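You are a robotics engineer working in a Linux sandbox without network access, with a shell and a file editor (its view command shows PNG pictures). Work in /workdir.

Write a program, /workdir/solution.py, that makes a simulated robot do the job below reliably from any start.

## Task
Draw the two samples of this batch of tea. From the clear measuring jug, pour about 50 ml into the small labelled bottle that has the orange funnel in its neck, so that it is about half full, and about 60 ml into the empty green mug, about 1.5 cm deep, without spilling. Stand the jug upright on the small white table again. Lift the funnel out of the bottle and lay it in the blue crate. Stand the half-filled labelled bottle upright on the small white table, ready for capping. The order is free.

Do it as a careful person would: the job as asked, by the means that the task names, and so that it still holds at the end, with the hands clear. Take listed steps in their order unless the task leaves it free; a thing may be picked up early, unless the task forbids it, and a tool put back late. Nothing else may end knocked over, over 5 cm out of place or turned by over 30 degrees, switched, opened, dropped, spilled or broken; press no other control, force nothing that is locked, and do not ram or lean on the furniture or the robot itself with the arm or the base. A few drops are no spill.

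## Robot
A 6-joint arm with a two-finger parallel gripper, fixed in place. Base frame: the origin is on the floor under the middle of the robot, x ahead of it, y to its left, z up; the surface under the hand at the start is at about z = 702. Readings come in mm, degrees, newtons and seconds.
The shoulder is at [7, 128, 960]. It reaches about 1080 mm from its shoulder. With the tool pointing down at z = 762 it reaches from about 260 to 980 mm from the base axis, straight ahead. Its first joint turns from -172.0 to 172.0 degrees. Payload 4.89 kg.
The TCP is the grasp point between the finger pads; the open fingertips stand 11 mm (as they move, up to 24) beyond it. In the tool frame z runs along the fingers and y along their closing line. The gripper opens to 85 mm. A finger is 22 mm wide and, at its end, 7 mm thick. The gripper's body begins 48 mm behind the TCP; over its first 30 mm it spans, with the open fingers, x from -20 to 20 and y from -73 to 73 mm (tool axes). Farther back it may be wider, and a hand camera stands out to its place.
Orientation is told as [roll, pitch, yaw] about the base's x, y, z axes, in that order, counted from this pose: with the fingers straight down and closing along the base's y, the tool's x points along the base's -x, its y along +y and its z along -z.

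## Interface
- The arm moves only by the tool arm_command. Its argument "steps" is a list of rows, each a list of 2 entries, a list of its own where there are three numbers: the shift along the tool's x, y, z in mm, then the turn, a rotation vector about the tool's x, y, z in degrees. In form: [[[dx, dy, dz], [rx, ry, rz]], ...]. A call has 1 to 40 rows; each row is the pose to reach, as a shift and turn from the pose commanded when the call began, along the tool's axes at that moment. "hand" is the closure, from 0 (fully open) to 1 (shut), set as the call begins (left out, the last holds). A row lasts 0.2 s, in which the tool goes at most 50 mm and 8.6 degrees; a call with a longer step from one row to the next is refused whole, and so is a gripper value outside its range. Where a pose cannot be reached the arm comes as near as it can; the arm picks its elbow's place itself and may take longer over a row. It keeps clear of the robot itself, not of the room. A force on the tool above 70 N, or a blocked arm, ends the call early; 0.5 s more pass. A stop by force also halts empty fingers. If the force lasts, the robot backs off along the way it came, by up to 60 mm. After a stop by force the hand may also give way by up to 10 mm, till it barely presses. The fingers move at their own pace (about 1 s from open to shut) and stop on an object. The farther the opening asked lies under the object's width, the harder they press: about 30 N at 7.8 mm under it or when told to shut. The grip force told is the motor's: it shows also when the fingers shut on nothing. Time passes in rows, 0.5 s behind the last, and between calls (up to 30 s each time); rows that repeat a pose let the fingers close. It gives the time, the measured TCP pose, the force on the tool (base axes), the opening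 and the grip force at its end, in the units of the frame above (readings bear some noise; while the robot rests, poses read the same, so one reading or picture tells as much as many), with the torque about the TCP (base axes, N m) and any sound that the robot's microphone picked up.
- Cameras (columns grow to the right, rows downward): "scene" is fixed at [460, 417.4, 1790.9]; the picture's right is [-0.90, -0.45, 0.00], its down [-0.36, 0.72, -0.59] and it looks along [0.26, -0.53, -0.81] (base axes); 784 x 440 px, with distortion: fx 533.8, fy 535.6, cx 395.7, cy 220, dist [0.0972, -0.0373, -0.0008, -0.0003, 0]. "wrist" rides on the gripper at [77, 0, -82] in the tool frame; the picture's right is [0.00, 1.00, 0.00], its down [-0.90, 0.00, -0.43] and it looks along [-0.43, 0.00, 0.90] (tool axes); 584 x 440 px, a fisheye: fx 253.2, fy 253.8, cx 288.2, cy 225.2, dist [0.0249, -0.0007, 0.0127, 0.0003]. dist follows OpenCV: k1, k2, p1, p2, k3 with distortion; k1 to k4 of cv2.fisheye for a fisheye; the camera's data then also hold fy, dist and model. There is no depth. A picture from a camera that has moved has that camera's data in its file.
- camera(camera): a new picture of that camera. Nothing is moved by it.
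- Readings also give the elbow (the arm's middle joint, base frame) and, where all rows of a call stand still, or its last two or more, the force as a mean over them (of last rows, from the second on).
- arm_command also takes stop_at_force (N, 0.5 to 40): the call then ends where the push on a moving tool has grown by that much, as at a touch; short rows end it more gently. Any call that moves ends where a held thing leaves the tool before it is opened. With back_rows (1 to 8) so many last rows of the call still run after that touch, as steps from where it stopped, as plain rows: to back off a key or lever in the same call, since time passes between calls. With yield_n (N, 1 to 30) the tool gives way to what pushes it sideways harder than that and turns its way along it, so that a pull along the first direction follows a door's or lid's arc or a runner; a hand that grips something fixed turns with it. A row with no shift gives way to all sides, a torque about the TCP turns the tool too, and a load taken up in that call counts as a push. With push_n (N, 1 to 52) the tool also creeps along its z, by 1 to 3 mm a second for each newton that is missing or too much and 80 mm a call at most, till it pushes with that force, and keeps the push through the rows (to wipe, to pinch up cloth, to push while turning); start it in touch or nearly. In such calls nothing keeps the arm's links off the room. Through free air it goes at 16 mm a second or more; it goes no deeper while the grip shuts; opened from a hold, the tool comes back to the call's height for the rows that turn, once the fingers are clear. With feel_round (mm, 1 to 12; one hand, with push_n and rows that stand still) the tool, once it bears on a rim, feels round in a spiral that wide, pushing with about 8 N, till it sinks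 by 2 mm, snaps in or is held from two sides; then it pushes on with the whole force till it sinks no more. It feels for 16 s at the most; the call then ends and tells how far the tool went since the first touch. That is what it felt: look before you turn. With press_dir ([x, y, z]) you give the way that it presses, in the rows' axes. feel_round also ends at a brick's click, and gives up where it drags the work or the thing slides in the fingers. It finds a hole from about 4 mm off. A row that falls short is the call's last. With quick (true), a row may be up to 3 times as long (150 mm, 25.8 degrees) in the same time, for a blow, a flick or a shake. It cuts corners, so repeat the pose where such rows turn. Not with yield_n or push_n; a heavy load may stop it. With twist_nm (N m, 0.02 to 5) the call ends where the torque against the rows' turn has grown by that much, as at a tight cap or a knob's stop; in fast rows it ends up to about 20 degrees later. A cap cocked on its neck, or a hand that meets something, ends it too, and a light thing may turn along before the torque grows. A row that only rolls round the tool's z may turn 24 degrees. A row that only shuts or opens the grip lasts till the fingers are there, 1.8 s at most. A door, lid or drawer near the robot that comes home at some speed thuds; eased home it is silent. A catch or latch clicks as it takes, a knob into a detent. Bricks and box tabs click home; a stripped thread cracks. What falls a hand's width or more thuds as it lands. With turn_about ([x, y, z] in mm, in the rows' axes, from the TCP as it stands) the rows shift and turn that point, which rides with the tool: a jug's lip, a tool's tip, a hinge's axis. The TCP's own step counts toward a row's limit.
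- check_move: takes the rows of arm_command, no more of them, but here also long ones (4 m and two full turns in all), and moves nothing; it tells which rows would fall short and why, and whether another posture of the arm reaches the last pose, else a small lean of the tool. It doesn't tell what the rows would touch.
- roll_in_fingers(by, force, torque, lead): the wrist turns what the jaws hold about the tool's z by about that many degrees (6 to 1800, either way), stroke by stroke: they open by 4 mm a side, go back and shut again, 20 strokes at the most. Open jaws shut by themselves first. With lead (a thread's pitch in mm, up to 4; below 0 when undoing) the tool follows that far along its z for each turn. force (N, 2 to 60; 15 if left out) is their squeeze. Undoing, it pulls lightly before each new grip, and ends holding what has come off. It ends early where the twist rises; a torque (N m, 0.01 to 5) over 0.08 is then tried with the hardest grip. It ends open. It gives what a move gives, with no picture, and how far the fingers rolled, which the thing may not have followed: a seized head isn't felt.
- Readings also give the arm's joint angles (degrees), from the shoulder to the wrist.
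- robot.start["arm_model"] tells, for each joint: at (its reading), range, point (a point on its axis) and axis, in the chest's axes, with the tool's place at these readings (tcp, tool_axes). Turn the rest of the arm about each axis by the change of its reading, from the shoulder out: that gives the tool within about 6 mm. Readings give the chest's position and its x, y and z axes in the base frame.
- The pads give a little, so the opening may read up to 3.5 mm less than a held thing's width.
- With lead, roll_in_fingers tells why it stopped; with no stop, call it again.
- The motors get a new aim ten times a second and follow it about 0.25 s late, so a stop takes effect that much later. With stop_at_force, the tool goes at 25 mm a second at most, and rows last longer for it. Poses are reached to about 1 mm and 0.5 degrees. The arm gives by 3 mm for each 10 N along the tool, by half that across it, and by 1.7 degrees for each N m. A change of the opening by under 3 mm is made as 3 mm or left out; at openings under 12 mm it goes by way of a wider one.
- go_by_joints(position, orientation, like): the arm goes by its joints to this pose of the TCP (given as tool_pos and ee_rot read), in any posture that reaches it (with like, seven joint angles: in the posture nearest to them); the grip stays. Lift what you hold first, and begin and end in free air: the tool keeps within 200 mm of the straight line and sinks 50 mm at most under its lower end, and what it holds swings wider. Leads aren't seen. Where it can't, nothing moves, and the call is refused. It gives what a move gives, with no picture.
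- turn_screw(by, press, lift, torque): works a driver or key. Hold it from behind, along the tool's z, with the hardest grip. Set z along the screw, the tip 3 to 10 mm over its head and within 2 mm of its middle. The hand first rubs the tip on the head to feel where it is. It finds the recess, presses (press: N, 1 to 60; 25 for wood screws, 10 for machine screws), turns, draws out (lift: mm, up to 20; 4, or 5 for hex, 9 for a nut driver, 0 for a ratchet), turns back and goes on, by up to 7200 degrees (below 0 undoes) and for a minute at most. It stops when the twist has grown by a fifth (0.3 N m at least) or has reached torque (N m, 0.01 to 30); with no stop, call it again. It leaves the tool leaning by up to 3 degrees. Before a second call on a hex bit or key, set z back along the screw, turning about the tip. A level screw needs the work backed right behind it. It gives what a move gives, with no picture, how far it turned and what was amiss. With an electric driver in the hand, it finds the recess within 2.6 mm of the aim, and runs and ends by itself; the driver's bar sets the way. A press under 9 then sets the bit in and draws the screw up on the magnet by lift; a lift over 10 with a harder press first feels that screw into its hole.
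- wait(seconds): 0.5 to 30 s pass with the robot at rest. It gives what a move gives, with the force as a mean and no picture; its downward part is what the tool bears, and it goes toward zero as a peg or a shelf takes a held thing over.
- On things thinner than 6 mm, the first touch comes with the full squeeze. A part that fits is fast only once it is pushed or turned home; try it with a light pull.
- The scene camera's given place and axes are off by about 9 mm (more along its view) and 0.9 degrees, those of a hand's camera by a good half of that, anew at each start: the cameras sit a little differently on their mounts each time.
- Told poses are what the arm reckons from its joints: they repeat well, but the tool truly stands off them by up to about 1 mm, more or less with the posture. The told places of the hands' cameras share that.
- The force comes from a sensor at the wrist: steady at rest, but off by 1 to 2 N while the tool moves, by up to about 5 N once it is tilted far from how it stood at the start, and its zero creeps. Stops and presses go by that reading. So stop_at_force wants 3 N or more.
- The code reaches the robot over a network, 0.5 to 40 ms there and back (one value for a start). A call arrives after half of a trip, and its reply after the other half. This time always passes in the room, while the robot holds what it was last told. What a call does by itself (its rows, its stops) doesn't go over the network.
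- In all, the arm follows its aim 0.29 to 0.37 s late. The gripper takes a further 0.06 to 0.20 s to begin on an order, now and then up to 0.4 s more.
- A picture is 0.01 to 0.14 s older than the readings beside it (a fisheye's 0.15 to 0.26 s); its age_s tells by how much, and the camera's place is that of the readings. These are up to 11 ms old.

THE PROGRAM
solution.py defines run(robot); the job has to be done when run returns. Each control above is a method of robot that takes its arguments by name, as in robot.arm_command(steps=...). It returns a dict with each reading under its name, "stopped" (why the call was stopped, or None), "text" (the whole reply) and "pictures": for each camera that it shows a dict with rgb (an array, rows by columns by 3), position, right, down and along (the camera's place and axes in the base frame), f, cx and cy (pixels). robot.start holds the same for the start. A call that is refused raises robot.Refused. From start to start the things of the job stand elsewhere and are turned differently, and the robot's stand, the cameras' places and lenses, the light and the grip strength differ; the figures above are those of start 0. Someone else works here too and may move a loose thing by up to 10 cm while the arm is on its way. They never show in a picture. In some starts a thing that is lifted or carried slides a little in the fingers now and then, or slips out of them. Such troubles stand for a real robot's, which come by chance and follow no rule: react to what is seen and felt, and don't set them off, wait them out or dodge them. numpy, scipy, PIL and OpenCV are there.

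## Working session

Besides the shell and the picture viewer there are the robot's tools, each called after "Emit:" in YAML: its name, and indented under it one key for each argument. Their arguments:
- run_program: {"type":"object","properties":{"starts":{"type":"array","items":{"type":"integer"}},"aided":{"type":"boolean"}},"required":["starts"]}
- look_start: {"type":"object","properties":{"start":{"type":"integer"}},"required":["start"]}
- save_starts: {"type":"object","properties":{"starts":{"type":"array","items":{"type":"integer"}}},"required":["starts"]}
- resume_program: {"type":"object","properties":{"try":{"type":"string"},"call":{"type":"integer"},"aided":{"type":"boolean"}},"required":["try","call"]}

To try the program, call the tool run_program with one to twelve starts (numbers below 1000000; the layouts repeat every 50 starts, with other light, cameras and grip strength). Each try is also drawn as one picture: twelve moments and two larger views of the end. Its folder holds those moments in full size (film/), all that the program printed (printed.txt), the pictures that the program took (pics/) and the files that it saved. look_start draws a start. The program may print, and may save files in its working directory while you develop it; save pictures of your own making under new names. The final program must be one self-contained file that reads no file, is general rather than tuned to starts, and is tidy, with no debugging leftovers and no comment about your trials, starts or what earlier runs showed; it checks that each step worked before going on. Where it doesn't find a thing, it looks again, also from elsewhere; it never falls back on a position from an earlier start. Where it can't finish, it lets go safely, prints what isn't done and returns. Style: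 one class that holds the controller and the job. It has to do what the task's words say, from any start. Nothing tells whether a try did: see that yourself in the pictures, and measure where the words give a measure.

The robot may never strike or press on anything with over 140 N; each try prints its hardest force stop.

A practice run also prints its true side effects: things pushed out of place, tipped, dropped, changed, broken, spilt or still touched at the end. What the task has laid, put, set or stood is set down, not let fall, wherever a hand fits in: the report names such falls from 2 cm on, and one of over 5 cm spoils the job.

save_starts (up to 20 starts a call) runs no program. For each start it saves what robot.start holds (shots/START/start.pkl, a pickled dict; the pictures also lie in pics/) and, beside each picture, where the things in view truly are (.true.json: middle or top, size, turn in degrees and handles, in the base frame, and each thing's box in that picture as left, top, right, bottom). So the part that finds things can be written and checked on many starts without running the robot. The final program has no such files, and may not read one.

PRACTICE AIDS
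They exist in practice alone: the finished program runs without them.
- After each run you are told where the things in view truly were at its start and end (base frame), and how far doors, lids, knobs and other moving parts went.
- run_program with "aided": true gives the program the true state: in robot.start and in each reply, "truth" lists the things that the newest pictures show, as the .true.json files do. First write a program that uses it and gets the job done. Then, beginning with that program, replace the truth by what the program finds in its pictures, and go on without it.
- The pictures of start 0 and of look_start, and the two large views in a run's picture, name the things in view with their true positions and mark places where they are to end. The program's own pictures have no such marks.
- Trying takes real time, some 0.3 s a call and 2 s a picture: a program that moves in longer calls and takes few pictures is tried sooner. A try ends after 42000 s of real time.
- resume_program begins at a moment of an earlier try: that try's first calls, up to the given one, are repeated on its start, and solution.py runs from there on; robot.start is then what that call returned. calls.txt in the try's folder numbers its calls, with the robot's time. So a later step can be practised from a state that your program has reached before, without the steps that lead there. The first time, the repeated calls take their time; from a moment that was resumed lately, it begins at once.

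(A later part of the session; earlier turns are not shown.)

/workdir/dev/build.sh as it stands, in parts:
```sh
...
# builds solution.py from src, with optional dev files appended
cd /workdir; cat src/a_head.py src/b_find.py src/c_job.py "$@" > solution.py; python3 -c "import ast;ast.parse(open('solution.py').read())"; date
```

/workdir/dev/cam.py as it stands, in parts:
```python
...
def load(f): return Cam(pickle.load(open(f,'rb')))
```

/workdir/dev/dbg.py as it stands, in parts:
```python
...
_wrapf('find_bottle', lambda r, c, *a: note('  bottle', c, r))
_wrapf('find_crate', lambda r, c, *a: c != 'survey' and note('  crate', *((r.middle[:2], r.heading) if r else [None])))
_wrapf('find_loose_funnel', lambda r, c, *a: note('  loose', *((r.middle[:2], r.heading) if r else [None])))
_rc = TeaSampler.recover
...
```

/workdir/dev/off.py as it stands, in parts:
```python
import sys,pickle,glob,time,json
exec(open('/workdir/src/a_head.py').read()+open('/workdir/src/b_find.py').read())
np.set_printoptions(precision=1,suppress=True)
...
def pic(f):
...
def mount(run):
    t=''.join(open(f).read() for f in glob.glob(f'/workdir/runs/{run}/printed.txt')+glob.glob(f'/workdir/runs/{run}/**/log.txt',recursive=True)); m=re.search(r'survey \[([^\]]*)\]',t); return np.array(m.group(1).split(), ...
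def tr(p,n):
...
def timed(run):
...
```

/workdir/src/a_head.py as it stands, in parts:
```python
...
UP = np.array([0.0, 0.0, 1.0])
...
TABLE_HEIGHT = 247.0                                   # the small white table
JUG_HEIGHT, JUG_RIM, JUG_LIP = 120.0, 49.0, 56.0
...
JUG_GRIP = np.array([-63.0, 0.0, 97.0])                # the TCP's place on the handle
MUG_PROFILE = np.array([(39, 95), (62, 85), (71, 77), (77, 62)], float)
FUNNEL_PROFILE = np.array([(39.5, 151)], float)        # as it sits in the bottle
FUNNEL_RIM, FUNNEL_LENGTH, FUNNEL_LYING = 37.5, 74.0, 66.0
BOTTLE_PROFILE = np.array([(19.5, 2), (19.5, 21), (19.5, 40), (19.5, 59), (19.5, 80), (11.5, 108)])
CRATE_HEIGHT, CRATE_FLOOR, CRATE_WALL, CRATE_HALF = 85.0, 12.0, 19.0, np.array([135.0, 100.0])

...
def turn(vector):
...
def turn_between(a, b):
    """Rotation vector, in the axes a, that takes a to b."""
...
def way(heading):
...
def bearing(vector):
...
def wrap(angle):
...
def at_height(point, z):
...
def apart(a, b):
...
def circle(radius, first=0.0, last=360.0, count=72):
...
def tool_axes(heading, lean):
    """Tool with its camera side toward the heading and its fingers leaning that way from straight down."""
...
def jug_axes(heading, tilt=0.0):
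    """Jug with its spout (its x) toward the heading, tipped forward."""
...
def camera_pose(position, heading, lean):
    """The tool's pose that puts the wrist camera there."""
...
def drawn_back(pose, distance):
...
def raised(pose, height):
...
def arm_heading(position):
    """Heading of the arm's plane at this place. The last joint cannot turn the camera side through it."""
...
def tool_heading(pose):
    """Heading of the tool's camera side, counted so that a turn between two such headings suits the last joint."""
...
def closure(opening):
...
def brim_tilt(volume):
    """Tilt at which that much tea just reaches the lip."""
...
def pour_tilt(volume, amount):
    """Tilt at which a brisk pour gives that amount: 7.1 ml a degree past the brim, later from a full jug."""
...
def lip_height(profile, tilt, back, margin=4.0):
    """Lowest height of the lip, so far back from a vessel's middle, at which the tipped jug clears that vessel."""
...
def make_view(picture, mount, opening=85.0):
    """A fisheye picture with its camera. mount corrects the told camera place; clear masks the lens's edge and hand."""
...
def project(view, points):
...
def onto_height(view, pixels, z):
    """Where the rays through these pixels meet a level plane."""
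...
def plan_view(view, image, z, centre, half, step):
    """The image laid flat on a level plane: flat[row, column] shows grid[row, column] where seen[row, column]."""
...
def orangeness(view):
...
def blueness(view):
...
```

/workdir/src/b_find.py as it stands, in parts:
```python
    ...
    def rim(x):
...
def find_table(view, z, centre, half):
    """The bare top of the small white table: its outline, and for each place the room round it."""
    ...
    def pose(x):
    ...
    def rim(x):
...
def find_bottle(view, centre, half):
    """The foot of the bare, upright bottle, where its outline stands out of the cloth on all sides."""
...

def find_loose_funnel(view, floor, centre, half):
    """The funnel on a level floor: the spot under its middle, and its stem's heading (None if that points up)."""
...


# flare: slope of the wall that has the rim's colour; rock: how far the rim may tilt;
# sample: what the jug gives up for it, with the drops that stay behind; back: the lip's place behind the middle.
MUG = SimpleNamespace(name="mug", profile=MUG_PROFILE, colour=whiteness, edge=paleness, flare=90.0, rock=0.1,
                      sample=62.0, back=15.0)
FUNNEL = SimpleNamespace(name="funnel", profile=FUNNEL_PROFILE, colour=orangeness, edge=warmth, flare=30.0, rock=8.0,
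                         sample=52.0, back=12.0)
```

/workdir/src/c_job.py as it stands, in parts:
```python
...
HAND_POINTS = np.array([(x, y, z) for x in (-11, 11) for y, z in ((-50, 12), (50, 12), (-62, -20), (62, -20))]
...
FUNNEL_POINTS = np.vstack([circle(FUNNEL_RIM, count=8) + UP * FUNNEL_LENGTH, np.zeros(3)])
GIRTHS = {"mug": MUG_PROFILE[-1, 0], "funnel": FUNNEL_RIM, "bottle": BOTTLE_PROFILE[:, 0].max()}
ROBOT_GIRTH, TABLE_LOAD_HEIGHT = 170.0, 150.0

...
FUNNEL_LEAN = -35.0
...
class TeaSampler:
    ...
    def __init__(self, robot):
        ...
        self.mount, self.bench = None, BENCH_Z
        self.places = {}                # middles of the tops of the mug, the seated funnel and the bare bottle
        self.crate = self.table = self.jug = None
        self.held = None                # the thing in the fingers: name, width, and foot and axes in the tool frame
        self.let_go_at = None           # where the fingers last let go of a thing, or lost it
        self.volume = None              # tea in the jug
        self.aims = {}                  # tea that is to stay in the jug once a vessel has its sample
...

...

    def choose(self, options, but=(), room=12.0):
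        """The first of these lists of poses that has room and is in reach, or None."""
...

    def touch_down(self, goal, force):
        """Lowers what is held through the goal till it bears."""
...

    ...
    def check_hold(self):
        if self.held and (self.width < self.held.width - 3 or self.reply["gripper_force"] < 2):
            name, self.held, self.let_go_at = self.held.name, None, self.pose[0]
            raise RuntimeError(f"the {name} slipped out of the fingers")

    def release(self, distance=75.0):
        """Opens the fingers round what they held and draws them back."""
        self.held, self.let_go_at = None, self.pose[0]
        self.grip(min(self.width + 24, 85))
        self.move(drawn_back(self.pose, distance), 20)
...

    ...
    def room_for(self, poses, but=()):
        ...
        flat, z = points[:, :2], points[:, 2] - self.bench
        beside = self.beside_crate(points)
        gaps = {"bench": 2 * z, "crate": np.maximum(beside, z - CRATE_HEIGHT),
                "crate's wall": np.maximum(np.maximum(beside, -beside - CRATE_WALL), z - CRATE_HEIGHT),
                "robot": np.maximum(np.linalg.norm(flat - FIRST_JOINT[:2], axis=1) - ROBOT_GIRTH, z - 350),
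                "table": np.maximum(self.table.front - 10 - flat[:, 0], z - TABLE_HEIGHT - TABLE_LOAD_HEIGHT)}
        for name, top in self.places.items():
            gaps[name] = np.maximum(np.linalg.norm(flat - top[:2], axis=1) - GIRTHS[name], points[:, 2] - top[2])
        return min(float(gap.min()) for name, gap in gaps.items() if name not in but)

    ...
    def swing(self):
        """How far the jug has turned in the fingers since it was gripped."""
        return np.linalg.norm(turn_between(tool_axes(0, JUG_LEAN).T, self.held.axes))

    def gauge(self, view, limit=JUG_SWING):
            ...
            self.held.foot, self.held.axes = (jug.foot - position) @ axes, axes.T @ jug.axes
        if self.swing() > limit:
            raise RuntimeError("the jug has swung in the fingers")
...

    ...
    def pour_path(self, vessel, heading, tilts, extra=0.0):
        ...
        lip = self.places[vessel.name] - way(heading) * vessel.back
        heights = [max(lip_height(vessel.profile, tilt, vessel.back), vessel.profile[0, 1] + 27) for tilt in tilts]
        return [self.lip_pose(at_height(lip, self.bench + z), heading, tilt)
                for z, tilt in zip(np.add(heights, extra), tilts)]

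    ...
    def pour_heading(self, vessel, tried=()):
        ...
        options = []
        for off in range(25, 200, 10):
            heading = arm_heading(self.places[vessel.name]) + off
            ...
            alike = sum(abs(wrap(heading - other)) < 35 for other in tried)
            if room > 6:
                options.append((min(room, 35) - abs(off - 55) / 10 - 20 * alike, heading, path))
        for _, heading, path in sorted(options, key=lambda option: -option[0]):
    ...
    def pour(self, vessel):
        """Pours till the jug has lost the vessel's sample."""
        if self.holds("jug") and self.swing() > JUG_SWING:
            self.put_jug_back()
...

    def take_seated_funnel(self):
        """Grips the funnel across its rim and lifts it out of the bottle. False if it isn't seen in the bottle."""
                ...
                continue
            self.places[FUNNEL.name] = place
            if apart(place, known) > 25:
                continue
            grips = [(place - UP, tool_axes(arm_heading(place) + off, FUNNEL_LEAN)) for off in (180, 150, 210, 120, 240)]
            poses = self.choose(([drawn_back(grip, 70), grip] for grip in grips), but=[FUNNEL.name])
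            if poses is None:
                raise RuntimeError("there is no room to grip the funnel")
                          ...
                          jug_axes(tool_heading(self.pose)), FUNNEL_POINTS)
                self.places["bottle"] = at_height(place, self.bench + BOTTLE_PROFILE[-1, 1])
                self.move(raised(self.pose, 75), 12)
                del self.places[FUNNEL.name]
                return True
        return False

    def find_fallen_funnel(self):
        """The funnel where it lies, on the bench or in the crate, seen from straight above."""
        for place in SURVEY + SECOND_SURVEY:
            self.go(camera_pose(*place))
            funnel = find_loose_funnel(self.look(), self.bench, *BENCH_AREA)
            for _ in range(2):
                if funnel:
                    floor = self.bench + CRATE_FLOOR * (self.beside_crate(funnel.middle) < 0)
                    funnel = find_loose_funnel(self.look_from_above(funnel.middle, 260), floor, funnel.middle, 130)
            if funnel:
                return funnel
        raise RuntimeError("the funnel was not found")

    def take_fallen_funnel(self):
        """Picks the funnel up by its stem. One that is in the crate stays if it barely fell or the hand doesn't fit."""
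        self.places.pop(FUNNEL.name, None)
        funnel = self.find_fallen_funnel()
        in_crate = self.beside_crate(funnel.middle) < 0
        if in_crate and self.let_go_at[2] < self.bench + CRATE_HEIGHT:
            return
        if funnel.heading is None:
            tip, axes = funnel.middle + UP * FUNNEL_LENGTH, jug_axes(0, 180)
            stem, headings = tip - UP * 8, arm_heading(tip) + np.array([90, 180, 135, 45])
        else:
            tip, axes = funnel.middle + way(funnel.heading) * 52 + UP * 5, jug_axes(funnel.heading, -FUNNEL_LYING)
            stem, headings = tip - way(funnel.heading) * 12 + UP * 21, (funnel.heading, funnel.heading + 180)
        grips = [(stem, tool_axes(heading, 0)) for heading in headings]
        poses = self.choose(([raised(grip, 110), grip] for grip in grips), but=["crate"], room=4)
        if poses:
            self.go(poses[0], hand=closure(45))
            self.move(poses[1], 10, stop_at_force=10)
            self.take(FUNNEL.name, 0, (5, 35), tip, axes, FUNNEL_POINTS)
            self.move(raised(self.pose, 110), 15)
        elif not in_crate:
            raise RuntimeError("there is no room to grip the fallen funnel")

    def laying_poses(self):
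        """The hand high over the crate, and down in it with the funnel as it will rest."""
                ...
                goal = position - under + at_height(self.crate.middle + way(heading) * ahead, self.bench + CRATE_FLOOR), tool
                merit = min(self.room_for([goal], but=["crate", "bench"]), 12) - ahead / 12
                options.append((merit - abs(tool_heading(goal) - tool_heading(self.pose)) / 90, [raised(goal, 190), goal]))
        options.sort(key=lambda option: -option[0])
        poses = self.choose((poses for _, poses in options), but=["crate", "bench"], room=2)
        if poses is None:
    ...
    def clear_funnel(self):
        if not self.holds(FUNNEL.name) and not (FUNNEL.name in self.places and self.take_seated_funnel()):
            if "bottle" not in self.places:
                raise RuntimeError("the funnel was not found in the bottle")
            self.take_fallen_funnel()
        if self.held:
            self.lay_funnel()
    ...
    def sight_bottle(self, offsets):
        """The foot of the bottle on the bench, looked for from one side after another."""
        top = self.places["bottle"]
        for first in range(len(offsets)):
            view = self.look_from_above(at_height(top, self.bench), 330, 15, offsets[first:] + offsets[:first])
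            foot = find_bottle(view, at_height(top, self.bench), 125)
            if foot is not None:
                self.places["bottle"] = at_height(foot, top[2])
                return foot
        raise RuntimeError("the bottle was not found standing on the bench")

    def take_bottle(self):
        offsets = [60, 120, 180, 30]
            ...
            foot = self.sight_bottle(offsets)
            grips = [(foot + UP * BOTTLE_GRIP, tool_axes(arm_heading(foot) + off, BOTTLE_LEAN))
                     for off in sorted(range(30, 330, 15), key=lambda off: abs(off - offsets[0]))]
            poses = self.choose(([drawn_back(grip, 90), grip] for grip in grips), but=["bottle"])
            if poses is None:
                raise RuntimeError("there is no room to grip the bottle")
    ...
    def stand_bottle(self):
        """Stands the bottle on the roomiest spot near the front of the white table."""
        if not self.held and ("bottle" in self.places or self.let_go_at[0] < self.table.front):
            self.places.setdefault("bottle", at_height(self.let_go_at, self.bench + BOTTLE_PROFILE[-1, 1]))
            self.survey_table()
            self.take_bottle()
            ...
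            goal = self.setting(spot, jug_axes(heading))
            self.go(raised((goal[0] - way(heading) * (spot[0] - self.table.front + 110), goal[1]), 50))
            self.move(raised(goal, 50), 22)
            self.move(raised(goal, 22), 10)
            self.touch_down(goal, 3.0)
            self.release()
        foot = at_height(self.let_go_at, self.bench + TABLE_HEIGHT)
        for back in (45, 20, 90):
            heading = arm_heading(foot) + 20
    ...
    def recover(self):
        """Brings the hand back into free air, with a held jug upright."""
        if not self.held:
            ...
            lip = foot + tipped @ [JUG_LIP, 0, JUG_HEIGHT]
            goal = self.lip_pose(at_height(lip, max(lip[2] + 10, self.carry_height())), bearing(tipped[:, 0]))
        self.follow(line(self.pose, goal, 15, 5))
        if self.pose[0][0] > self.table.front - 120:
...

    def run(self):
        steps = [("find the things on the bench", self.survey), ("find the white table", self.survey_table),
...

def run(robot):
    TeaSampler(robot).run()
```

```bash
cd /workdir && python3 - <<'EOF'
c=open('src/c_job.py').read()
def rep(a,b):
    global c
    assert c.count(a)==1,(c.count(a),a)
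    c=c.replace(a,b)
def span(a,b,new):
    global c
    i=c.index(a); j=c.index(b,i); c=c[:i]+new+c[j:]
rep('''GIRTHS = {"mug": MUG_PROFILE[-1, 0], "funnel": FUNNEL_RIM, "bottle": BOTTLE_PROFILE[:, 0].max()}
''','''PROFILES = {"mug": MUG_PROFILE, "funnel": FUNNEL_PROFILE, "bottle": BOTTLE_PROFILE}
''')
rep('''            gaps[name] = np.maximum(np.linalg.norm(flat - top[:2], axis=1) - GIRTHS[name], points[:, 2] - top[2])
''','''            radii, heights = PROFILES[name].T[:, :, None]
            gaps[name] = np.maximum(np.linalg.norm(flat - top[:2], axis=1) - radii, z - heights)
''')
span("    def choose(self","    def touch_down",'''    def choose(self, options, but=()):
        """The first of these lists of poses that has good room and is in reach, else the roomiest, else None."""
        rated = [(min(self.room_for(poses, but), 12.0), poses) for poses in options]
        for room, poses in sorted(rated, key=lambda option: -option[0]):
            if room > 2 and self.can_reach(*self.route(poses[0]), *poses[1:]):
                return poses
        return None

''')
rep('but=["crate"], room=4)','but=["crate", "bench"])')
rep('but=["crate", "bench"], room=2)','but=["crate", "bench"])')
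open('src/c_job.py','w').write(c)
EOF
cat > dev/t_room.py <<'EOF'
exec(open('/workdir/dev/off.py').read()+open('/workdir/src/c_job.py').read())
import os
def layouts():
    for s in range(40):
        T={}
        for c in ('scene','wrist'):
            for t in json.load(open(f'/workdir/shots/{s}/pics/000_{c}.true.json'))['things']: T[t['name']]=t
        g=lambda n:np.array(T[n].get('centre',T[n].get('top')),float)
        yield s,g('labelled sample bottle'),g('tasting mug')-21*way(T['tasting mug']['yaw']),g('crate'),T['crate']['yaw']
def make(b,m,c,ch,front):
    s=TeaSampler.__new__(TeaSampler); s.bench=702.; s.lag=0; s.held=None; s.width=85
    s.places={'mug':at_height(m,797),'funnel':at_height(b,853)}; s.crate=SimpleNamespace(middle=at_height(c,787),heading=ch%180)
    s.table=SimpleNamespace(front=front); s.pose=(np.array([500,0,1200.]),tool_axes(20,10)); s.can_reach=lambda *p:True
    return s
def test(s):
    out={}
    s.held=SimpleNamespace(name='jug',points=JUG_POINTS,foot=(-JUG_GRIP)@tool_axes(0,35),axes=tool_axes(0,35).T)
    for v,vol in ((MUG,369),(FUNNEL,307)):
        s.volume=vol
        try:
            h=s.pour_heading(v); f=brim_tilt(vol)-7
            out[v.name]=(round(h-arm_heading(s.places[v.name])),round(s.room_for(s.way_in(v,h,f)+s.pour_path(v,h,[f,f+16]),but=[v.name])))
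        except RuntimeError: out[v.name]=None
    s.held=None; p=s.places['funnel']
    g=s.funnel_grip(p); out['fgrip']=g and (round(tool_heading(g[1])-arm_heading(p)),round(s.room_for(g,['funnel'])))
    del s.places['funnel']; s.places['bottle']=at_height(p,810); foot=at_height(p,702)
    g=s.bottle_grip(foot,60); out['bgrip']=g and (round(tool_heading(g[1])-arm_heading(p)),round(np.degrees(np.arccos(-g[1][1][2,2]))),round(s.room_for(g,['bottle'])))
    return out
if __name__=='__main__':
  L_=list(layouts()); rng=np.random.default_rng(0)
  if 'real' in sys.argv:
    for n,b,m,c,ch in L_:
        o=test(make(b,m,c,ch,b[0]+240))
        if None in o.values() or min(v[-1] for v in o.values())<13 or o['bgrip'][1]!=35: print(n,round(apart(b,m)),o)
  else:
    bad=0;N=0
    while N<int(sys.argv[1]):
        n,b,m,c,ch=L_[rng.integers(40)]; front=b[0]+240; b=b.copy(); c=c.copy()
        m=b+way(rng.uniform(35,185))*rng.uniform(115,300)
        d=way(rng.uniform(0,360))*rng.uniform(40,100); k=rng.integers(4)
        if k==0: m=m+d
        if k==1: b=b+d
        if k==2: c=c+d
        s=make(b,m,c,ch,front)
        if apart(b,m)<100 or s.beside_crate(m)<55 or s.beside_crate(b)<45 or m[0]>front+10: continue
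        N+=1; o=test(s)
        if None in o.values(): bad+=1; print(k,b[:2],front,(m-b)[:2],round(apart(b,m)),'crate gap',round(s.beside_crate(m)),round(s.beside_crate(b)),o)
    print(bad,N)
EOF
python3 - <<'EOF'
c=open('/workdir/src/c_job.py').read()
def rep(a,b):
    global c
    assert c.count(a)==1,(c.count(a),a)
    c=c.replace(a,b)
rep('''    def take_seated_funnel(self):''','''    def funnel_grip(self, rim):
        """The hand before the seated funnel, and across its rim."""
        grips = [(rim - UP, tool_axes(arm_heading(rim) + off, FUNNEL_LEAN))
                 for off in sorted(range(30, 331, 30), key=lambda off: abs(off - 175))]
        return self.choose(([drawn_back(grip, 70), grip] for grip in grips), but=[FUNNEL.name])

    def take_seated_funnel(self):''')
rep('''            grips = [(place - UP, tool_axes(arm_heading(place) + off, FUNNEL_LEAN)) for off in (180, 150, 210, 120, 240)]
            poses = self.choose(([drawn_back(grip, 70), grip] for grip in grips), but=[FUNNEL.name])
''','''            poses = self.funnel_grip(place)
''')
rep('''    def take_bottle(self):''','''    def bottle_grip(self, foot, offset):
        """The hand before the bottle, and round it; turned about that far from the arm's plane if there is room."""
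        grips = [(foot + UP * BOTTLE_GRIP, tool_axes(arm_heading(foot) + off, lean)) for lean in (BOTTLE_LEAN, 20)
                 for off in sorted(range(30, 331, 15), key=lambda off: abs(off - offset))]
        return self.choose(([drawn_back(grip, 90), grip] for grip in grips), but=["bottle"])

    def take_bottle(self):''')
rep('''            grips = [(foot + UP * BOTTLE_GRIP, tool_axes(arm_heading(foot) + off, BOTTLE_LEAN))
                     for off in sorted(range(30, 330, 15), key=lambda off: abs(off - offsets[0]))]
            poses = self.choose(([drawn_back(grip, 90), grip] for grip in grips), but=["bottle"])
''','''            poses = self.bottle_grip(foot, offsets[0])
''')
open('/workdir/src/c_job.py','w').write(c)
EOF
python3 dev/t_room.py real; time python3 dev/t_room.py 400
```

```text
24 129 {'mug': (115, 8), 'funnel': (45, 33), 'fgrip': (180, 41), 'bgrip': (60, 35, 26)}
3 [570.   0.] 810.0 [223.  158.5] 274 crate gap 261 73 {'mug': None, 'funnel': (25, 31), 'fgrip': (180, 49), 'bgrip': (90, 35, 20)}
3 [ 570. -100.] 810.0 [200.2 176.9] 267 crate gap 249 86 {'mug': None, 'funnel': (35, 36), 'fgrip': (180, 49), 'bgrip': (30, 35, 13)}
2 [ 570. -100.] 810.0 [208.8 151.5] 258 crate gap 238 102 {'mug': None, 'funnel': (45, 36), 'fgrip': (180, 60), 'bgrip': (60, 35, 17)}
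3 [570.   0.] 810.0 [197.5 149.8] 248 crate gap 482 234 {'mug': None, 'funnel': (55, 73), 'fgrip': (180, 87), 'bgrip': (60, 35, 94)}
1 [573.7   6.1] 810.0 [226.2 115.8] 254 crate gap 343 255 {'mug': None, 'funnel': (55, 125), 'fgrip': (180, 91), 'bgrip': (60, 35, 100)}
1 [607.  -81.1] 810.0 [186.7 176.2] 257 crate gap 533 350 {'mug': None, 'funnel': (55, 132), 'fgrip': (180, 126), 'bgrip': (60, 35, 100)}
2 [570. -50.] 810.0 [211.9 150.7] 260 crate gap 388 169 {'mug': None, 'funnel': (55, 76), 'fgrip': (180, 89), 'bgrip': (60, 35, 66)}
1 [603.4 -23.1] 810.0 [155.5 128.6] 202 crate gap 263 96 {'mug': None, 'funnel': (55, 66), 'fgrip': (180, 61), 'bgrip': (60, 35, 24)}
0 [570. -50.] 810.0 [-132.5   77.9] 154 crate gap 104 59 {'mug': None, 'funnel': (115, 46), 'fgrip': (180, 49), 'bgrip': (75, 35, 14)}
0 [ 570. -100.] 810.0 [-349.5   70.7] 357 crate gap 184 86 {'mug': None, 'funnel': (35, 36), 'fgrip': (180, 49), 'bgrip': (30, 35, 13)}
2 [570. -50.] 810.0 [207.7 149.5] 256 crate gap 457 247 {'mug': None, 'funnel': (55, 107), 'fgrip': (180, 89), 'bgrip': (60, 35, 100)}
0 [570. -50.] 810.0 [235.5 166.5] 288 crate gap 443 201 {'mug': None, 'funnel': (55, 60), 'fgrip': (180, 89), 'bgrip': (60, 35, 83)}
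2 [570. -50.] 810.0 [203.2 214.9] 296 crate gap 385 130 {'mug': None, 'funnel': (55, 36), 'fgrip': (180, 77), 'bgrip': (60, 35, 56)}
0 [570.   0.] 810.0 [-218.4   20.6] 219 crate gap 80 87 {'mug': None, 'funnel': (105, 36), 'fgrip': (180, 59), 'bgrip': (60, 35, 25)}
0 [620. -50.] 860.0 [-332.    41.8] 335 crate gap 127 155 {'mug': None, 'funnel': (65, 36), 'fgrip': (180, 61), 'bgrip': (60, 35, 49)}
3 [620. -50.] 860.0 [204.9 197.9] 285 crate gap 407 149 {'mug': None, 'funnel': (45, 37), 'fgrip': (180, 86), 'bgrip': (60, 35, 49)}
16 400
real	0m35.940s
user	0m35.603s
sys	0m0.532s
```

```bash
cd /workdir && cat > dev/t_geo.py <<'EOF'
exec(open('/workdir/dev/t_room.py').read().replace("if __name__=='__main__'","if 0"))
s=make(np.array([570,-50,0.]),np.array([0,0,0.]),np.array([400,-400,0.]),0,810)
s.held=SimpleNamespace(name='jug',points=JUG_POINTS,foot=(-JUG_GRIP)@tool_axes(0,35),axes=tool_axes(0,35).T)
for vol in (450,369,307,200):
  f=brim_tilt(vol)-7; l=pour_tilt(vol,62); print(vol,f,l)
  for p in s.way_in(MUG,0,f)[::4]+s.pour_path(MUG,0,[f,l]):
    H=p[0]+HAND_POINTS@p[1].T; C=s.cargo(p)
    if vol==369 or p is None: print('  tcp',p[0],'cam',H[-4:-2,[0,2]].ravel(),'jug xmax',C[:,0].max().round(),'zmin',C[:,2].min().round(),'wrist',H[:-4][H[:-4,0].argmax()][[0,2]])
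  print('  last cam',H[-4:-2,[0,2]].ravel(),'wrist',H[:-4][H[:-4,0].argmax()][[0,2]])
run='025_start24'
t,f=min(timed(run),key=lambda p:abs(p[0]-20.5)); v=make_view(pic(f),mount(run)); T=find_table(v,949,*TABLE_AREA)
for y in range(-320,240,30):
    k=np.abs(T.places[:,1]-y)<2
    print(y+50,T.places[k,0].min() if k.any() else None,end=' | ')
EOF
python3 dev/t_geo.py; python3 dev/show.py /tmp/a.png 1.3 2 - shots/36/pics/000_scene.png shots/7/pics/000_scene.png
```

```text
450 22.910978501384754 41.64337286758194
  last cam [-12.4 944.7  -7.2 989.4] wrist [ -31.7 1254. ]
369 32.86233923068679 50.51473359688398
  tcp [-134.    0.  980.] cam [ -89.4 1090.6 -115.2 1127.5] jug xmax -15.0 zmin 883.0 wrist [-118.1  976.5]
  tcp [-136.     0.   973.4] cam [ -77.3 1077.3  -98.1 1117.2] jug xmax -15.0 zmin 864.0 wrist [-120.7  967.8]
  tcp [-134.9    0.   949.7] cam [ -56.  1039.2  -68.1 1082.5] jug xmax -15.0 zmin 824.0 wrist [-119.8 1037. ]
  tcp [-129.1    0.   908.1] cam [ -34.4  980.5  -37.8 1025.4] jug xmax -15.0 zmin 773.0 wrist [ -93.  1026.2]
  tcp [-127.4    0.   893.4] cam [ -29.9  962.1  -31.6 1007.1] jug xmax -15.0 zmin 757.0 wrist [ -86.8 1010. ]
  tcp [-108.4    0.   901.2] cam [  5.3 937.1  17.4 980.5] jug xmax -15.0 zmin 761.0 wrist [  33.9 1245.7]
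  last cam [  5.3 937.1  17.4 980.5] wrist [  33.9 1245.7]
307 39.277153067179654 56.10288076671017
  last cam [ 16.2 934.6  32.4 976.6] wrist [  74.7 1238.9]
200 48.30445119928625 65.03684556548343
  last cam [ 33.  928.4  55.6 967.3] wrist [ 138.1 1220. ]
-270 None | -240 842.0 | -210 814.0 | -180 810.0 | -150 812.0 | -120 818.0 | -90 822.0 | -60 828.0 | -30 832.0 | 0 834.0 | 30 836.0 | 60 834.0 | 90 830.0 | 120 826.0 | 150 822.0 | 180 818.0 | 210 816.0 | 240 842.0 | 270 None | 
```

View /tmp/a.png

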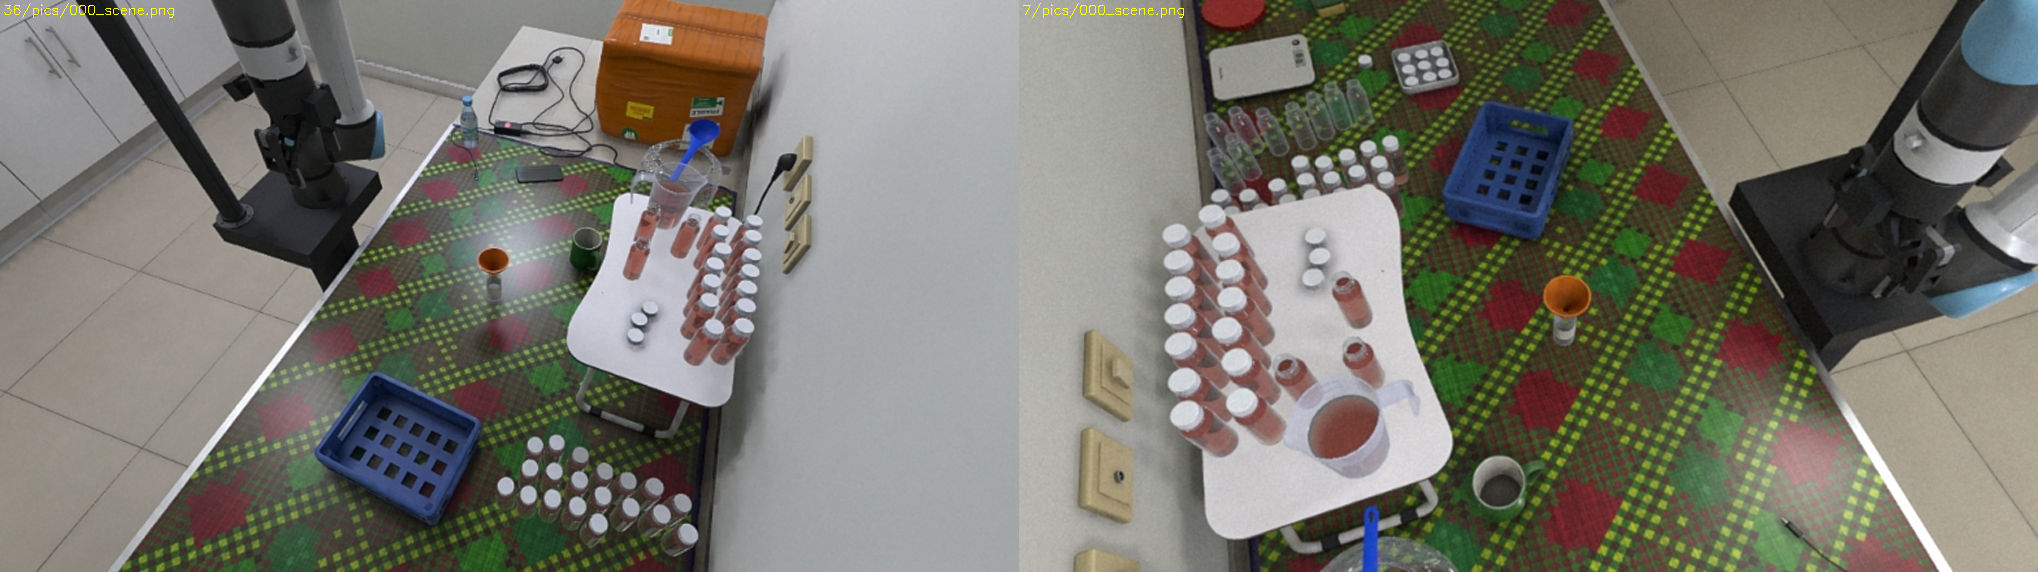

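```bash
cd /workdir && python3 - <<'EOF'
c=open('/workdir/src/c_job.py').read()
def rep(a,b):
    global c
    assert c.count(a)==1,(c.count(a),a)
    c=c.replace(a,b)
rep('''        beside = self.beside_crate(points)
''','''        beside, before = self.beside_crate(points), self.table.front - 5 - flat[:, 0]
''')
rep('''                "table": np.maximum(self.table.front - 10 - flat[:, 0], z - TABLE_HEIGHT - TABLE_LOAD_HEIGHT)}
''','''                "table": np.maximum(before, z - TABLE_HEIGHT),
                "table's load": np.maximum(before + JUG_RIM * self.holds("jug"), z - TABLE_HEIGHT - TABLE_LOAD_HEIGHT)}
''')
rep('''        heights = [max(lip_height(vessel.profile, tilt, vessel.back), vessel.profile[0, 1] + 27) for tilt in tilts]
''','''        fall = 27 if lip[0] < self.table.front - 55 else 45         # the camera has to pass over the table's edge
        heights = [max(lip_height(vessel.profile, tilt, vessel.back), vessel.profile[0, 1] + fall) for tilt in tilts]
''')
rep("for off in range(25, 200, 10):","for off in range(25, 340, 10):")
rep("            if room > 6:\n","            if room > 4:\n")
open('/workdir/src/c_job.py','w').write(c)
EOF
python3 dev/t_room.py real; python3 dev/t_room.py 600
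```

```text
0 [ 570. -100.] 810.0 [-349.5   70.7] 357 crate gap 184 86 {'mug': None, 'funnel': (35, 36), 'fgrip': (180, 49), 'bgrip': (30, 35, 13)}
0 [570.   0.] 810.0 [-350.5  -31.7] 352 crate gap 235 169 {'mug': None, 'funnel': (55, 76), 'fgrip': (180, 87), 'bgrip': (60, 35, 76)}
2 600
```

```bash
cd /workdir && python3 - <<'EOF'
def rep(a,b):
    global c
    assert c.count(a)==1,(c.count(a),a)
    c=c.replace(a,b)
def span(a,b,new):
    global c
    i=c.index(a); j=c.index(b,i); c=c[:i]+new+c[j:]
c=open('src/a_head.py').read()
rep("FUNNEL_RIM, FUNNEL_LENGTH, FUNNEL_LYING = 37.5, 74.0, 66.0\n","FUNNEL_RIM, FUNNEL_LENGTH, FUNNEL_LYING = 37.5, 74.0, 66.0\nFUNNEL_SHAPE = np.array([(5, 0), (8, 32), (37.5, 70), (38.5, 74)])\n")
open('src/a_head.py','w').write(c)
c=open('src/b_find.py').read()
span("def find_loose_funnel(","# flare: slope",'''def resting_funnel(middle, heading):
    """The tip and axes of the funnel over that spot: lying with its stem toward the heading, or stem up (None)."""
    if heading is None:
        return middle + UP * FUNNEL_LENGTH, jug_axes(0, 180)
    return middle + way(heading) * 50 + UP * 5, jug_axes(heading, -FUNNEL_LYING)


def find_loose_funnel(view, floor, centre, half):
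    """The funnel on a level floor: the spot under it, its stem's heading, and the share of its outline that fits."""
    step, size, z = 2.0, 45, floor + 22
    flat, grid, seen = plan_view(view, orangeness(view), z, centre, half, step)
    orange = cv2.morphologyEx(((flat > 0.5) & seen).astype(np.uint8), cv2.MORPH_OPEN, np.ones((3, 3)))
    count, labels, stats, _ = cv2.connectedComponentsWithStats(orange)
    if count < 2 or stats[1:, cv2.CC_STAT_AREA].max() * step ** 2 < 1500:
        return None
    middle = at_height(grid[labels == 1 + stats[1:, cv2.CC_STAT_AREA].argmax()].mean(0), floor)
    orange, grid, seen = plan_view(view, orangeness(view), z, middle, (size + 12) * step, step)
    plain = plan_view(view, 1 - blueness(view), z, middle, (size + 12) * step, step)[0]
    evidence = (seen * np.where(orange > 0.5, 1, -plain)).astype(np.float32)
    fits = []
    for heading in [None, *range(0, 360, 6)]:
        tip, axes = resting_funnel(middle, heading)
        rings = [onto_height(view, project(view, tip + (circle(r, count=24) + UP * h) @ axes.T), z) - middle
                 for r, h in FUNNEL_SHAPE]
        shape = np.zeros((2 * size, 2 * size), np.float32)
        for pair in zip(rings, rings[1:]):
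            cv2.fillConvexPoly(shape, cv2.convexHull((np.vstack(pair)[:, :2] / step + size).round().astype(np.int32)), 1)
        _, score, _, at = cv2.minMaxLoc(cv2.matchTemplate(evidence, shape, cv2.TM_CCORR))
        fits.append(SimpleNamespace(middle=at_height(grid[at[1] + size, at[0] + size], floor), heading=heading,
                                    share=score / max((evidence > 0).sum(), 1)))
    return max(fits, key=lambda fit: fit.share)


''')
open('src/b_find.py','w').write(c)
EOF
cat > dev/t_loose.py <<'EOF'
exec(open('/workdir/dev/off.py').read())
import os
ims=[]
for f in sorted(glob.glob('/workdir/runs/0[12][5789]*/log.txt')):
    run=f.split('/')[-2]; ls=[l for l in open(f) if 'loose [' in l]
    if not ls or (run[:3]=='017' and run[-2:] not in('t1','t4','10')): continue
    m=mount(run)
    for l in (ls[2:3]+ls[-1:] if len(ls)>3 and 'slipped' not in '' else ls[-1:])[:1 if run[:3]=='025' and run[-2:] in('26','28','30') else 2]:
        t=float(l.split()[0]); mid=np.array(re.search(r'\[([^\]]*)\]',l).group(1).split(),float)
        pf=min(timed(run),key=lambda p:abs(p[0]-t))[1]; v=make_view(pic(pf),m)
        crate=re.search(r'\] \[([^\]]*)\] [\d.]+$',open(f).readline().strip()).group(1).split()
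        floor=702+12*(apart(mid,np.array(crate,float))<90)
        t0=time.time(); r=find_loose_funnel(v,floor,mid,130)
        print(run,t,l.split('loose')[1].strip(),'->',r.middle[:2],r.heading,round(r.share,2),round(time.time()-t0,2))
        im=v.rgb[:,:,::-1].copy(); tip,ax=resting_funnel(r.middle,r.heading); c=project(v,r.middle+UP*22).astype(int)
        im=cv2.resize(cv2.getRectSubPix(im,(120,120),tuple(map(float,c))),None,fx=2,fy=2)
        for rr,h in FUNNEL_SHAPE[[0,1,3]]:
            cv2.polylines(im,[((project(v,tip+(circle(rr)+UP*h)@ax.T)-c+59.5)*2+.5).round().astype(np.int32)],True,(255,255,255),1)
        cv2.putText(im,run+' %.2f'%r.share,(3,14),0,0.45,(0,255,255),1); ims.append(im)
while len(ims)%6: ims.append(ims[0]*0)
cv2.imwrite('/tmp/a.png',np.vstack([np.hstack(ims[i:i+6]) for i in range(0,len(ims),6)]))
EOF
python3 dev/t_loose.py
```

```text
017_start1 174.3 [ 508.6 -318.8] 10.6 -> [ 512.8 -318.9] 12 0.9 0.07
017_start1 175.4 [ 508.9 -319. ] 10.8 -> [ 512.8 -318.9] 12 0.9 0.06
017_start10 163.6 [ 549.8 -405.3] -11.5 -> [ 553.8 -405.5] 348 0.89 0.06
017_start4 164.4 [ 504.5 -353.5] -170.4 -> [ 502.5 -355.9] 186 0.81 0.06
017_start4 165.4 [ 504.3 -353.8] -170.9 -> [ 502.5 -355.8] 186 0.81 0.06
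018_start18 173.7 [ 547.2 -456.6] 78.8 -> [ 549.2 -452.5] 78 0.92 0.06
018_start18 209.8 [ 545.4 -479.8] 76.1 -> [ 545.5 -477.7] 72 0.89 0.06
018_start20 186.5 [ 383.3 -183.2] -170.1 -> [ 381.1 -183.6] 192 0.85 0.06
018_start22 194.3 [ 396. -263.] -125.6 -> [ 393.9 -266.7] 234 0.91 0.06
019_start16 172.4 [766.3 170.9] None -> [766.  171.3] None 0.93 0.06
019_start16 213.6 [ 641.6 -312.9] None -> [ 633.4 -312.5] 234 0.79 0.06
019_start19 169.5 [674.4  21.6] -174.5 -> [672.6  19.3] 186 0.83 0.06
019_start19 211.5 [ 372.6 -388.8] -179.3 -> [ 370.2 -388.8] 180 0.91 0.06
019_start21 171.8 [715.9  88.1] -118.2 -> [714.1  85.9] 246 0.87 0.06
019_start21 214.9 [ 452.9 -306.9] -106.2 -> [ 452.9 -308.5] 252 0.9 0.06
019_start23 166.7 [632.4 -39.1] -80.6 -> [634.3 -41.3] 276 0.85 0.06
019_start23 202.3 [ 398.5 -312.9] -59.9 -> [ 402.3 -315. ] 294 0.89 0.06
025_start26 199.9 [681.1 -51.5] -74.8 -> [680.4 -53.5] 288 0.89 0.06
025_start27 194.7 [664.3  59.9] -137.0 -> [662.1  58. ] 222 0.83 0.06
025_start27 235.9 [ 428.5 -395.2] -133.8 -> [ 424.4 -399.1] 228 0.92 0.06
025_start28 211.0 [630.8 -84.5] -130.8 -> [628.3 -88.3] 228 0.88 0.06
025_start29 205.0 [691.  -23.8] -178.6 -> [686.6 -24. ] 180 0.86 0.06
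025_start29 246.7 [ 311.6 -294. ] 119.3 -> [ 311.4 -292.2] 120 0.9 0.06
025_start30 197.5 [ 578.9 -206.1] None -> [ 579.  -206.3] 30 0.71 0.06
```

View /tmp/a.png

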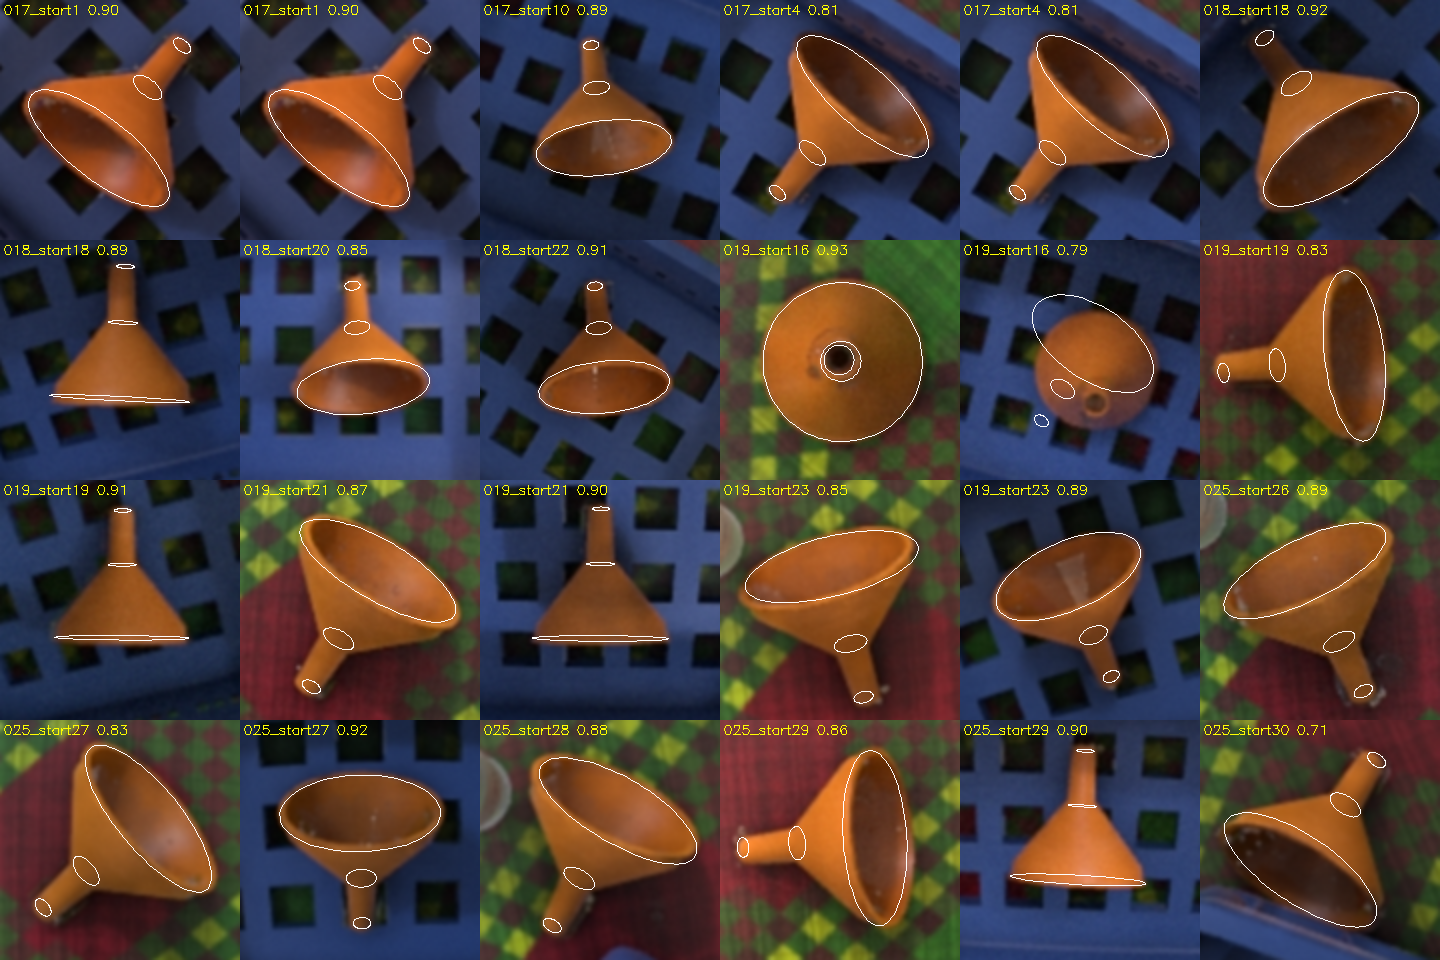

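```bash
cd /workdir && python3 - <<'EOF'
def rep(a,b):
    global c
    assert c.count(a)==1,(c.count(a),a)
    c=c.replace(a,b)
def span(a,b,new):
    global c
    i=c.index(a); j=c.index(b,i); c=c[:i]+new+c[j:]
c=open('src/c_job.py').read()
rep("        self.let_go_at = None           # where the fingers last let go of a thing, or lost it\n",
    "        self.left_at = {}               # where the fingers last let go of each thing, or lost it\n")
rep('''            name, self.held, self.let_go_at = self.held.name, None, self.pose[0]
            raise RuntimeError(f"the {name} slipped out of the fingers")
''','''            name, self.held = self.held.name, None
            self.left_at[name] = self.pose[0]
            raise RuntimeError(f"the {name} slipped out of the fingers")
''')
rep("        self.held, self.let_go_at = None, self.pose[0]\n","        self.left_at[self.held.name], self.held = self.pose[0], None\n")
span("    def find_fallen_funnel(self):","    def laying_poses(self):",'''    def find_fallen_funnel(self):
        """The funnel where it lies, on the bench or in the crate, seen from straight above."""
        for place in SURVEY + SECOND_SURVEY:
            self.go(camera_pose(*place))
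            funnel = find_loose_funnel(self.look(), self.bench, *BENCH_AREA)
            for _ in range(2):
                if funnel:
                    floor = self.bench + CRATE_FLOOR * (self.beside_crate(funnel.middle) < 0)
                    funnel = find_loose_funnel(self.look_from_above(funnel.middle, 260), floor, funnel.middle, 130)
            if funnel and funnel.share > 0.55:
                return funnel
        raise RuntimeError("the funnel was not found")

    def take_fallen_funnel(self):
        """Picks the funnel up by its stem. It stays in the crate if the hand doesn't fit in round it."""
        funnel = self.find_fallen_funnel()
        self.places.pop(FUNNEL.name, None)
        tip, axes = resting_funnel(funnel.middle, funnel.heading)
        if funnel.heading is None:
            stem, headings = tip - UP * 8, arm_heading(tip) + np.arange(45, 225, 30)
        else:
            stem = tip - way(funnel.heading) * 12 + UP * 21
            headings = funnel.heading + np.array([0, 180, 30, -30, 150, 210])
        grips = [(stem, tool_axes(heading, 0)) for heading in headings]
        poses = self.choose(([raised(grip, 110), grip] for grip in grips), but=["crate", "bench"])
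        if poses is None:
            if self.beside_crate(funnel.middle) < 0:
                return
            raise RuntimeError("there is no room to grip the fallen funnel")
        self.go(poses[0], hand=closure(45))
        self.move(poses[1], 10, stop_at_force=10)
        if funnel.heading is not None:                                      # the pads turn the stem into their line
            axes = turn([0, 0, wrap(2 * (tool_heading(self.pose) - funnel.heading)) / 2]) @ axes
        self.take(FUNNEL.name, 0, (5, 35), tip, axes, FUNNEL_POINTS)
        self.move(raised(self.pose, 110), 15)

''')
rep('''        if not self.holds(FUNNEL.name) and not (FUNNEL.name in self.places and self.take_seated_funnel()):
            if "bottle" not in self.places:
                raise RuntimeError("the funnel was not found in the bottle")
            self.take_fallen_funnel()
''','''        if not self.held and not (FUNNEL.name in self.places and self.take_seated_funnel()):
            self.take_fallen_funnel()
''')
rep('''            self.places[FUNNEL.name] = place
            if apart''','''            self.places.update({FUNNEL.name: place})
            if apart''') if 0 else None
rep('''                self.places["bottle"] = at_height(place, self.bench + BOTTLE_PROFILE[-1, 1])
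                self.move(raised(self.pose, 75), 12)
                del self.places[FUNNEL.name]
                return True
''','''                self.move(raised(self.pose, 75), 12)
                self.places["bottle"] = self.places.pop(FUNNEL.name)
                return True
''')
rep('''        self.places.pop(FUNNEL.name, None)
        tip, axes''','''        if FUNNEL.name in self.places:
            self.places["bottle"] = self.places.pop(FUNNEL.name)
        tip, axes''')
rep('''        top = self.places["bottle"]
        for first in range(len(offsets)):
            view = self.look_from_above(at_height(top, self.bench), 330, 15, offsets[first:] + offsets[:first])
            foot = find_bottle(view, at_height(top, self.bench), 125)
            if foot is not None:
                self.places["bottle"] = at_height(foot, top[2])
                return foot
''','''        known = at_height(self.places["bottle"], self.bench)
        for first in range(len(offsets)):
            foot = find_bottle(self.look_from_above(known, 330, 15, offsets[first:] + offsets[:first]), known, 125)
            if foot is not None:
                self.places["bottle"] = foot
                return foot
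''')
rep('''        if not self.held and ("bottle" in self.places or self.let_go_at[0] < self.table.front):
            self.places.setdefault("bottle", at_height(self.let_go_at, self.bench + BOTTLE_PROFILE[-1, 1]))
''','''        if not self.held and ("bottle" in self.places or self.left_at["bottle"][0] < self.table.front):
            self.places.setdefault("bottle", self.left_at.get("bottle"))
''')
rep('''goal[1]), 50))
            self.move(raised(goal, 50), 22)
            self.move(raised(goal, 22), 10)
''','''goal[1]), 36))
            self.move(raised(goal, 36), 22)
            self.move(raised(goal, 22), 10)
''')
rep("        foot = at_height(self.let_go_at, self.bench + TABLE_HEIGHT)\n","        foot = at_height(self.left_at[\"bottle\"], self.bench + TABLE_HEIGHT)\n")
rep("        self.places = {}                # middles of the tops of the mug, the seated funnel and the bare bottle\n",
    "        self.places = {}                # middles of the rims of the mug and the seated funnel; the bare bottle's axis\n")
rep("        for name, top in self.places.items():","        for name, place in self.places.items():")
rep("np.linalg.norm(flat - top[:2], axis=1) - radii","np.linalg.norm(flat - place[:2], axis=1) - radii")
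# recovery with the jug
rep('''        """Brings the hand back into free air, with a held jug upright."""''','''        """Brings the hand back into free air, and takes a held jug out of its pouring tilt."""''')
rep('''            goal = self.lip_pose(at_height(lip, max(lip[2] + 10, self.carry_height())), bearing(tipped[:, 0]))
''','''            lip[2] = max(lip[2] + 10, self.carry_height())
            goal = self.lip_pose(lip, bearing(tipped[:, 1]) - 90, np.clip(self.swing(), 0, 25))
''')
rep('''        """How far the jug has turned in the fingers since it was gripped."""
        return np.linalg.norm(turn_between(tool_axes(0, JUG_LEAN).T, self.held.axes))
''','''        """How far the jug has tipped forward in the fingers since it was gripped."""
        return turn_between(tool_axes(0, JUG_LEAN).T, self.held.axes)[1]
''')
rep("        if self.swing() > limit:","        if abs(self.swing()) > limit:")
rep('        if self.holds("jug") and self.swing() > JUG_SWING:','        if self.holds("jug") and abs(self.swing()) > JUG_SWING:')
span("    def run(self):","def run(robot):",'''    def work(self, steps):
        """Does the steps in their order. Gives those that are left when one can't be done."""
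        while steps and self.attempt(*steps[0][1:]):
            steps = steps[1:]
        if steps:
            self.attempt(self.recover)
        return steps

    def run(self):
        pouring = [("find the things on the bench", self.survey), ("find the white table", self.survey_table),
                   ("pour the mug's sample", self.pour, MUG), ("pour the bottle's sample", self.pour, FUNNEL)]
        jug = [("stand the jug on the white table", self.put_jug_back)]
        tidying = [("lay the funnel in the crate", self.clear_funnel),
                   ("stand the bottle on the white table", self.stand_bottle)]
        pouring = self.work(pouring)
        if self.holds("jug") or not pouring:
            jug = self.work(jug)
        if not pouring and not self.held:
            tidying = self.work(tidying)
        if len(tidying) == 2 and "bottle" in self.places and not self.held:
            tidying = self.work(tidying[::-1])                  # the bottle may be in the way of a fallen funnel
        if self.held:
            self.attempt(self.set_down)
        left = [step[0] for step in pouring + jug + tidying]
        print("Not done: " + "; ".join(left) + "." if left else "The job is done.")


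''')
open('src/c_job.py','w').write(c)
c=open('dev/dbg.py').read()
rep("(r.middle[:2], r.heading) if r else [None])))\n_rc","(r.middle[:2], r.heading, 100 * r.share) if r else [None])))\n_rc")
open('dev/dbg.py','w').write(c)
EOF
grep -n "let_go_at" src/*.py dev/dbg.py dev/x_fake.py; sed -n '/def take_seated_funnel/,/def find_fallen/p;/def recover/,/def set_down/p' src/c_job.py
```

```text
    def take_seated_funnel(self):
        """Grips the funnel across its rim and lifts it out of the bottle. False if it isn't seen in the bottle."""
        for height in (230, 330, 230, 280):
            known = self.places[FUNNEL.name]
            place = best_rim(self.look_from_above(known, height), FUNNEL, self.bench, known)
            if place is None:
                continue
            self.places[FUNNEL.name] = place
            if apart(place, known) > 25:
                continue
            poses = self.funnel_grip(place)
            if poses is None:
                raise RuntimeError("there is no room to grip the funnel")
            self.go(poses[0])
            seen, share = fit_rim(self.look(), FUNNEL, place)
            if share > 0.5 and apart(seen, place) < 5:
                self.move(poses[1], 15)
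                self.take(FUNNEL.name, 68.5, (69.5, 80), place - UP * FUNNEL_LENGTH,
                          jug_axes(tool_heading(self.pose)), FUNNEL_POINTS)
                self.move(raised(self.pose, 75), 12)
                self.places["bottle"] = self.places.pop(FUNNEL.name)
                return True
        return False

    def find_fallen_funnel(self):
    def recover(self):
        """Brings the hand back into free air, and takes a held jug out of its pouring tilt."""
        if not self.held:
            self.grip(min(self.width + 24, 85))
            self.follow(line(self.pose, raised(drawn_back(self.pose, 75), 20), 15, 5))
            self.grip(85)
            return
        position, axes = self.pose
        goal = raised(self.pose, 30)
        if self.holds("jug"):
            foot, tipped = position + axes @ self.held.foot, axes @ self.held.axes
            lip = foot + tipped @ [JUG_LIP, 0, JUG_HEIGHT]
            lip[2] = max(lip[2] + 10, self.carry_height())
            goal = self.lip_pose(lip, bearing(tipped[:, 1]) - 90, np.clip(self.swing(), 0, 25))
        self.follow(line(self.pose, goal, 15, 5))
        if self.pose[0][0] > self.table.front - 120:
            self.leave_table()

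    def set_down(self):
```

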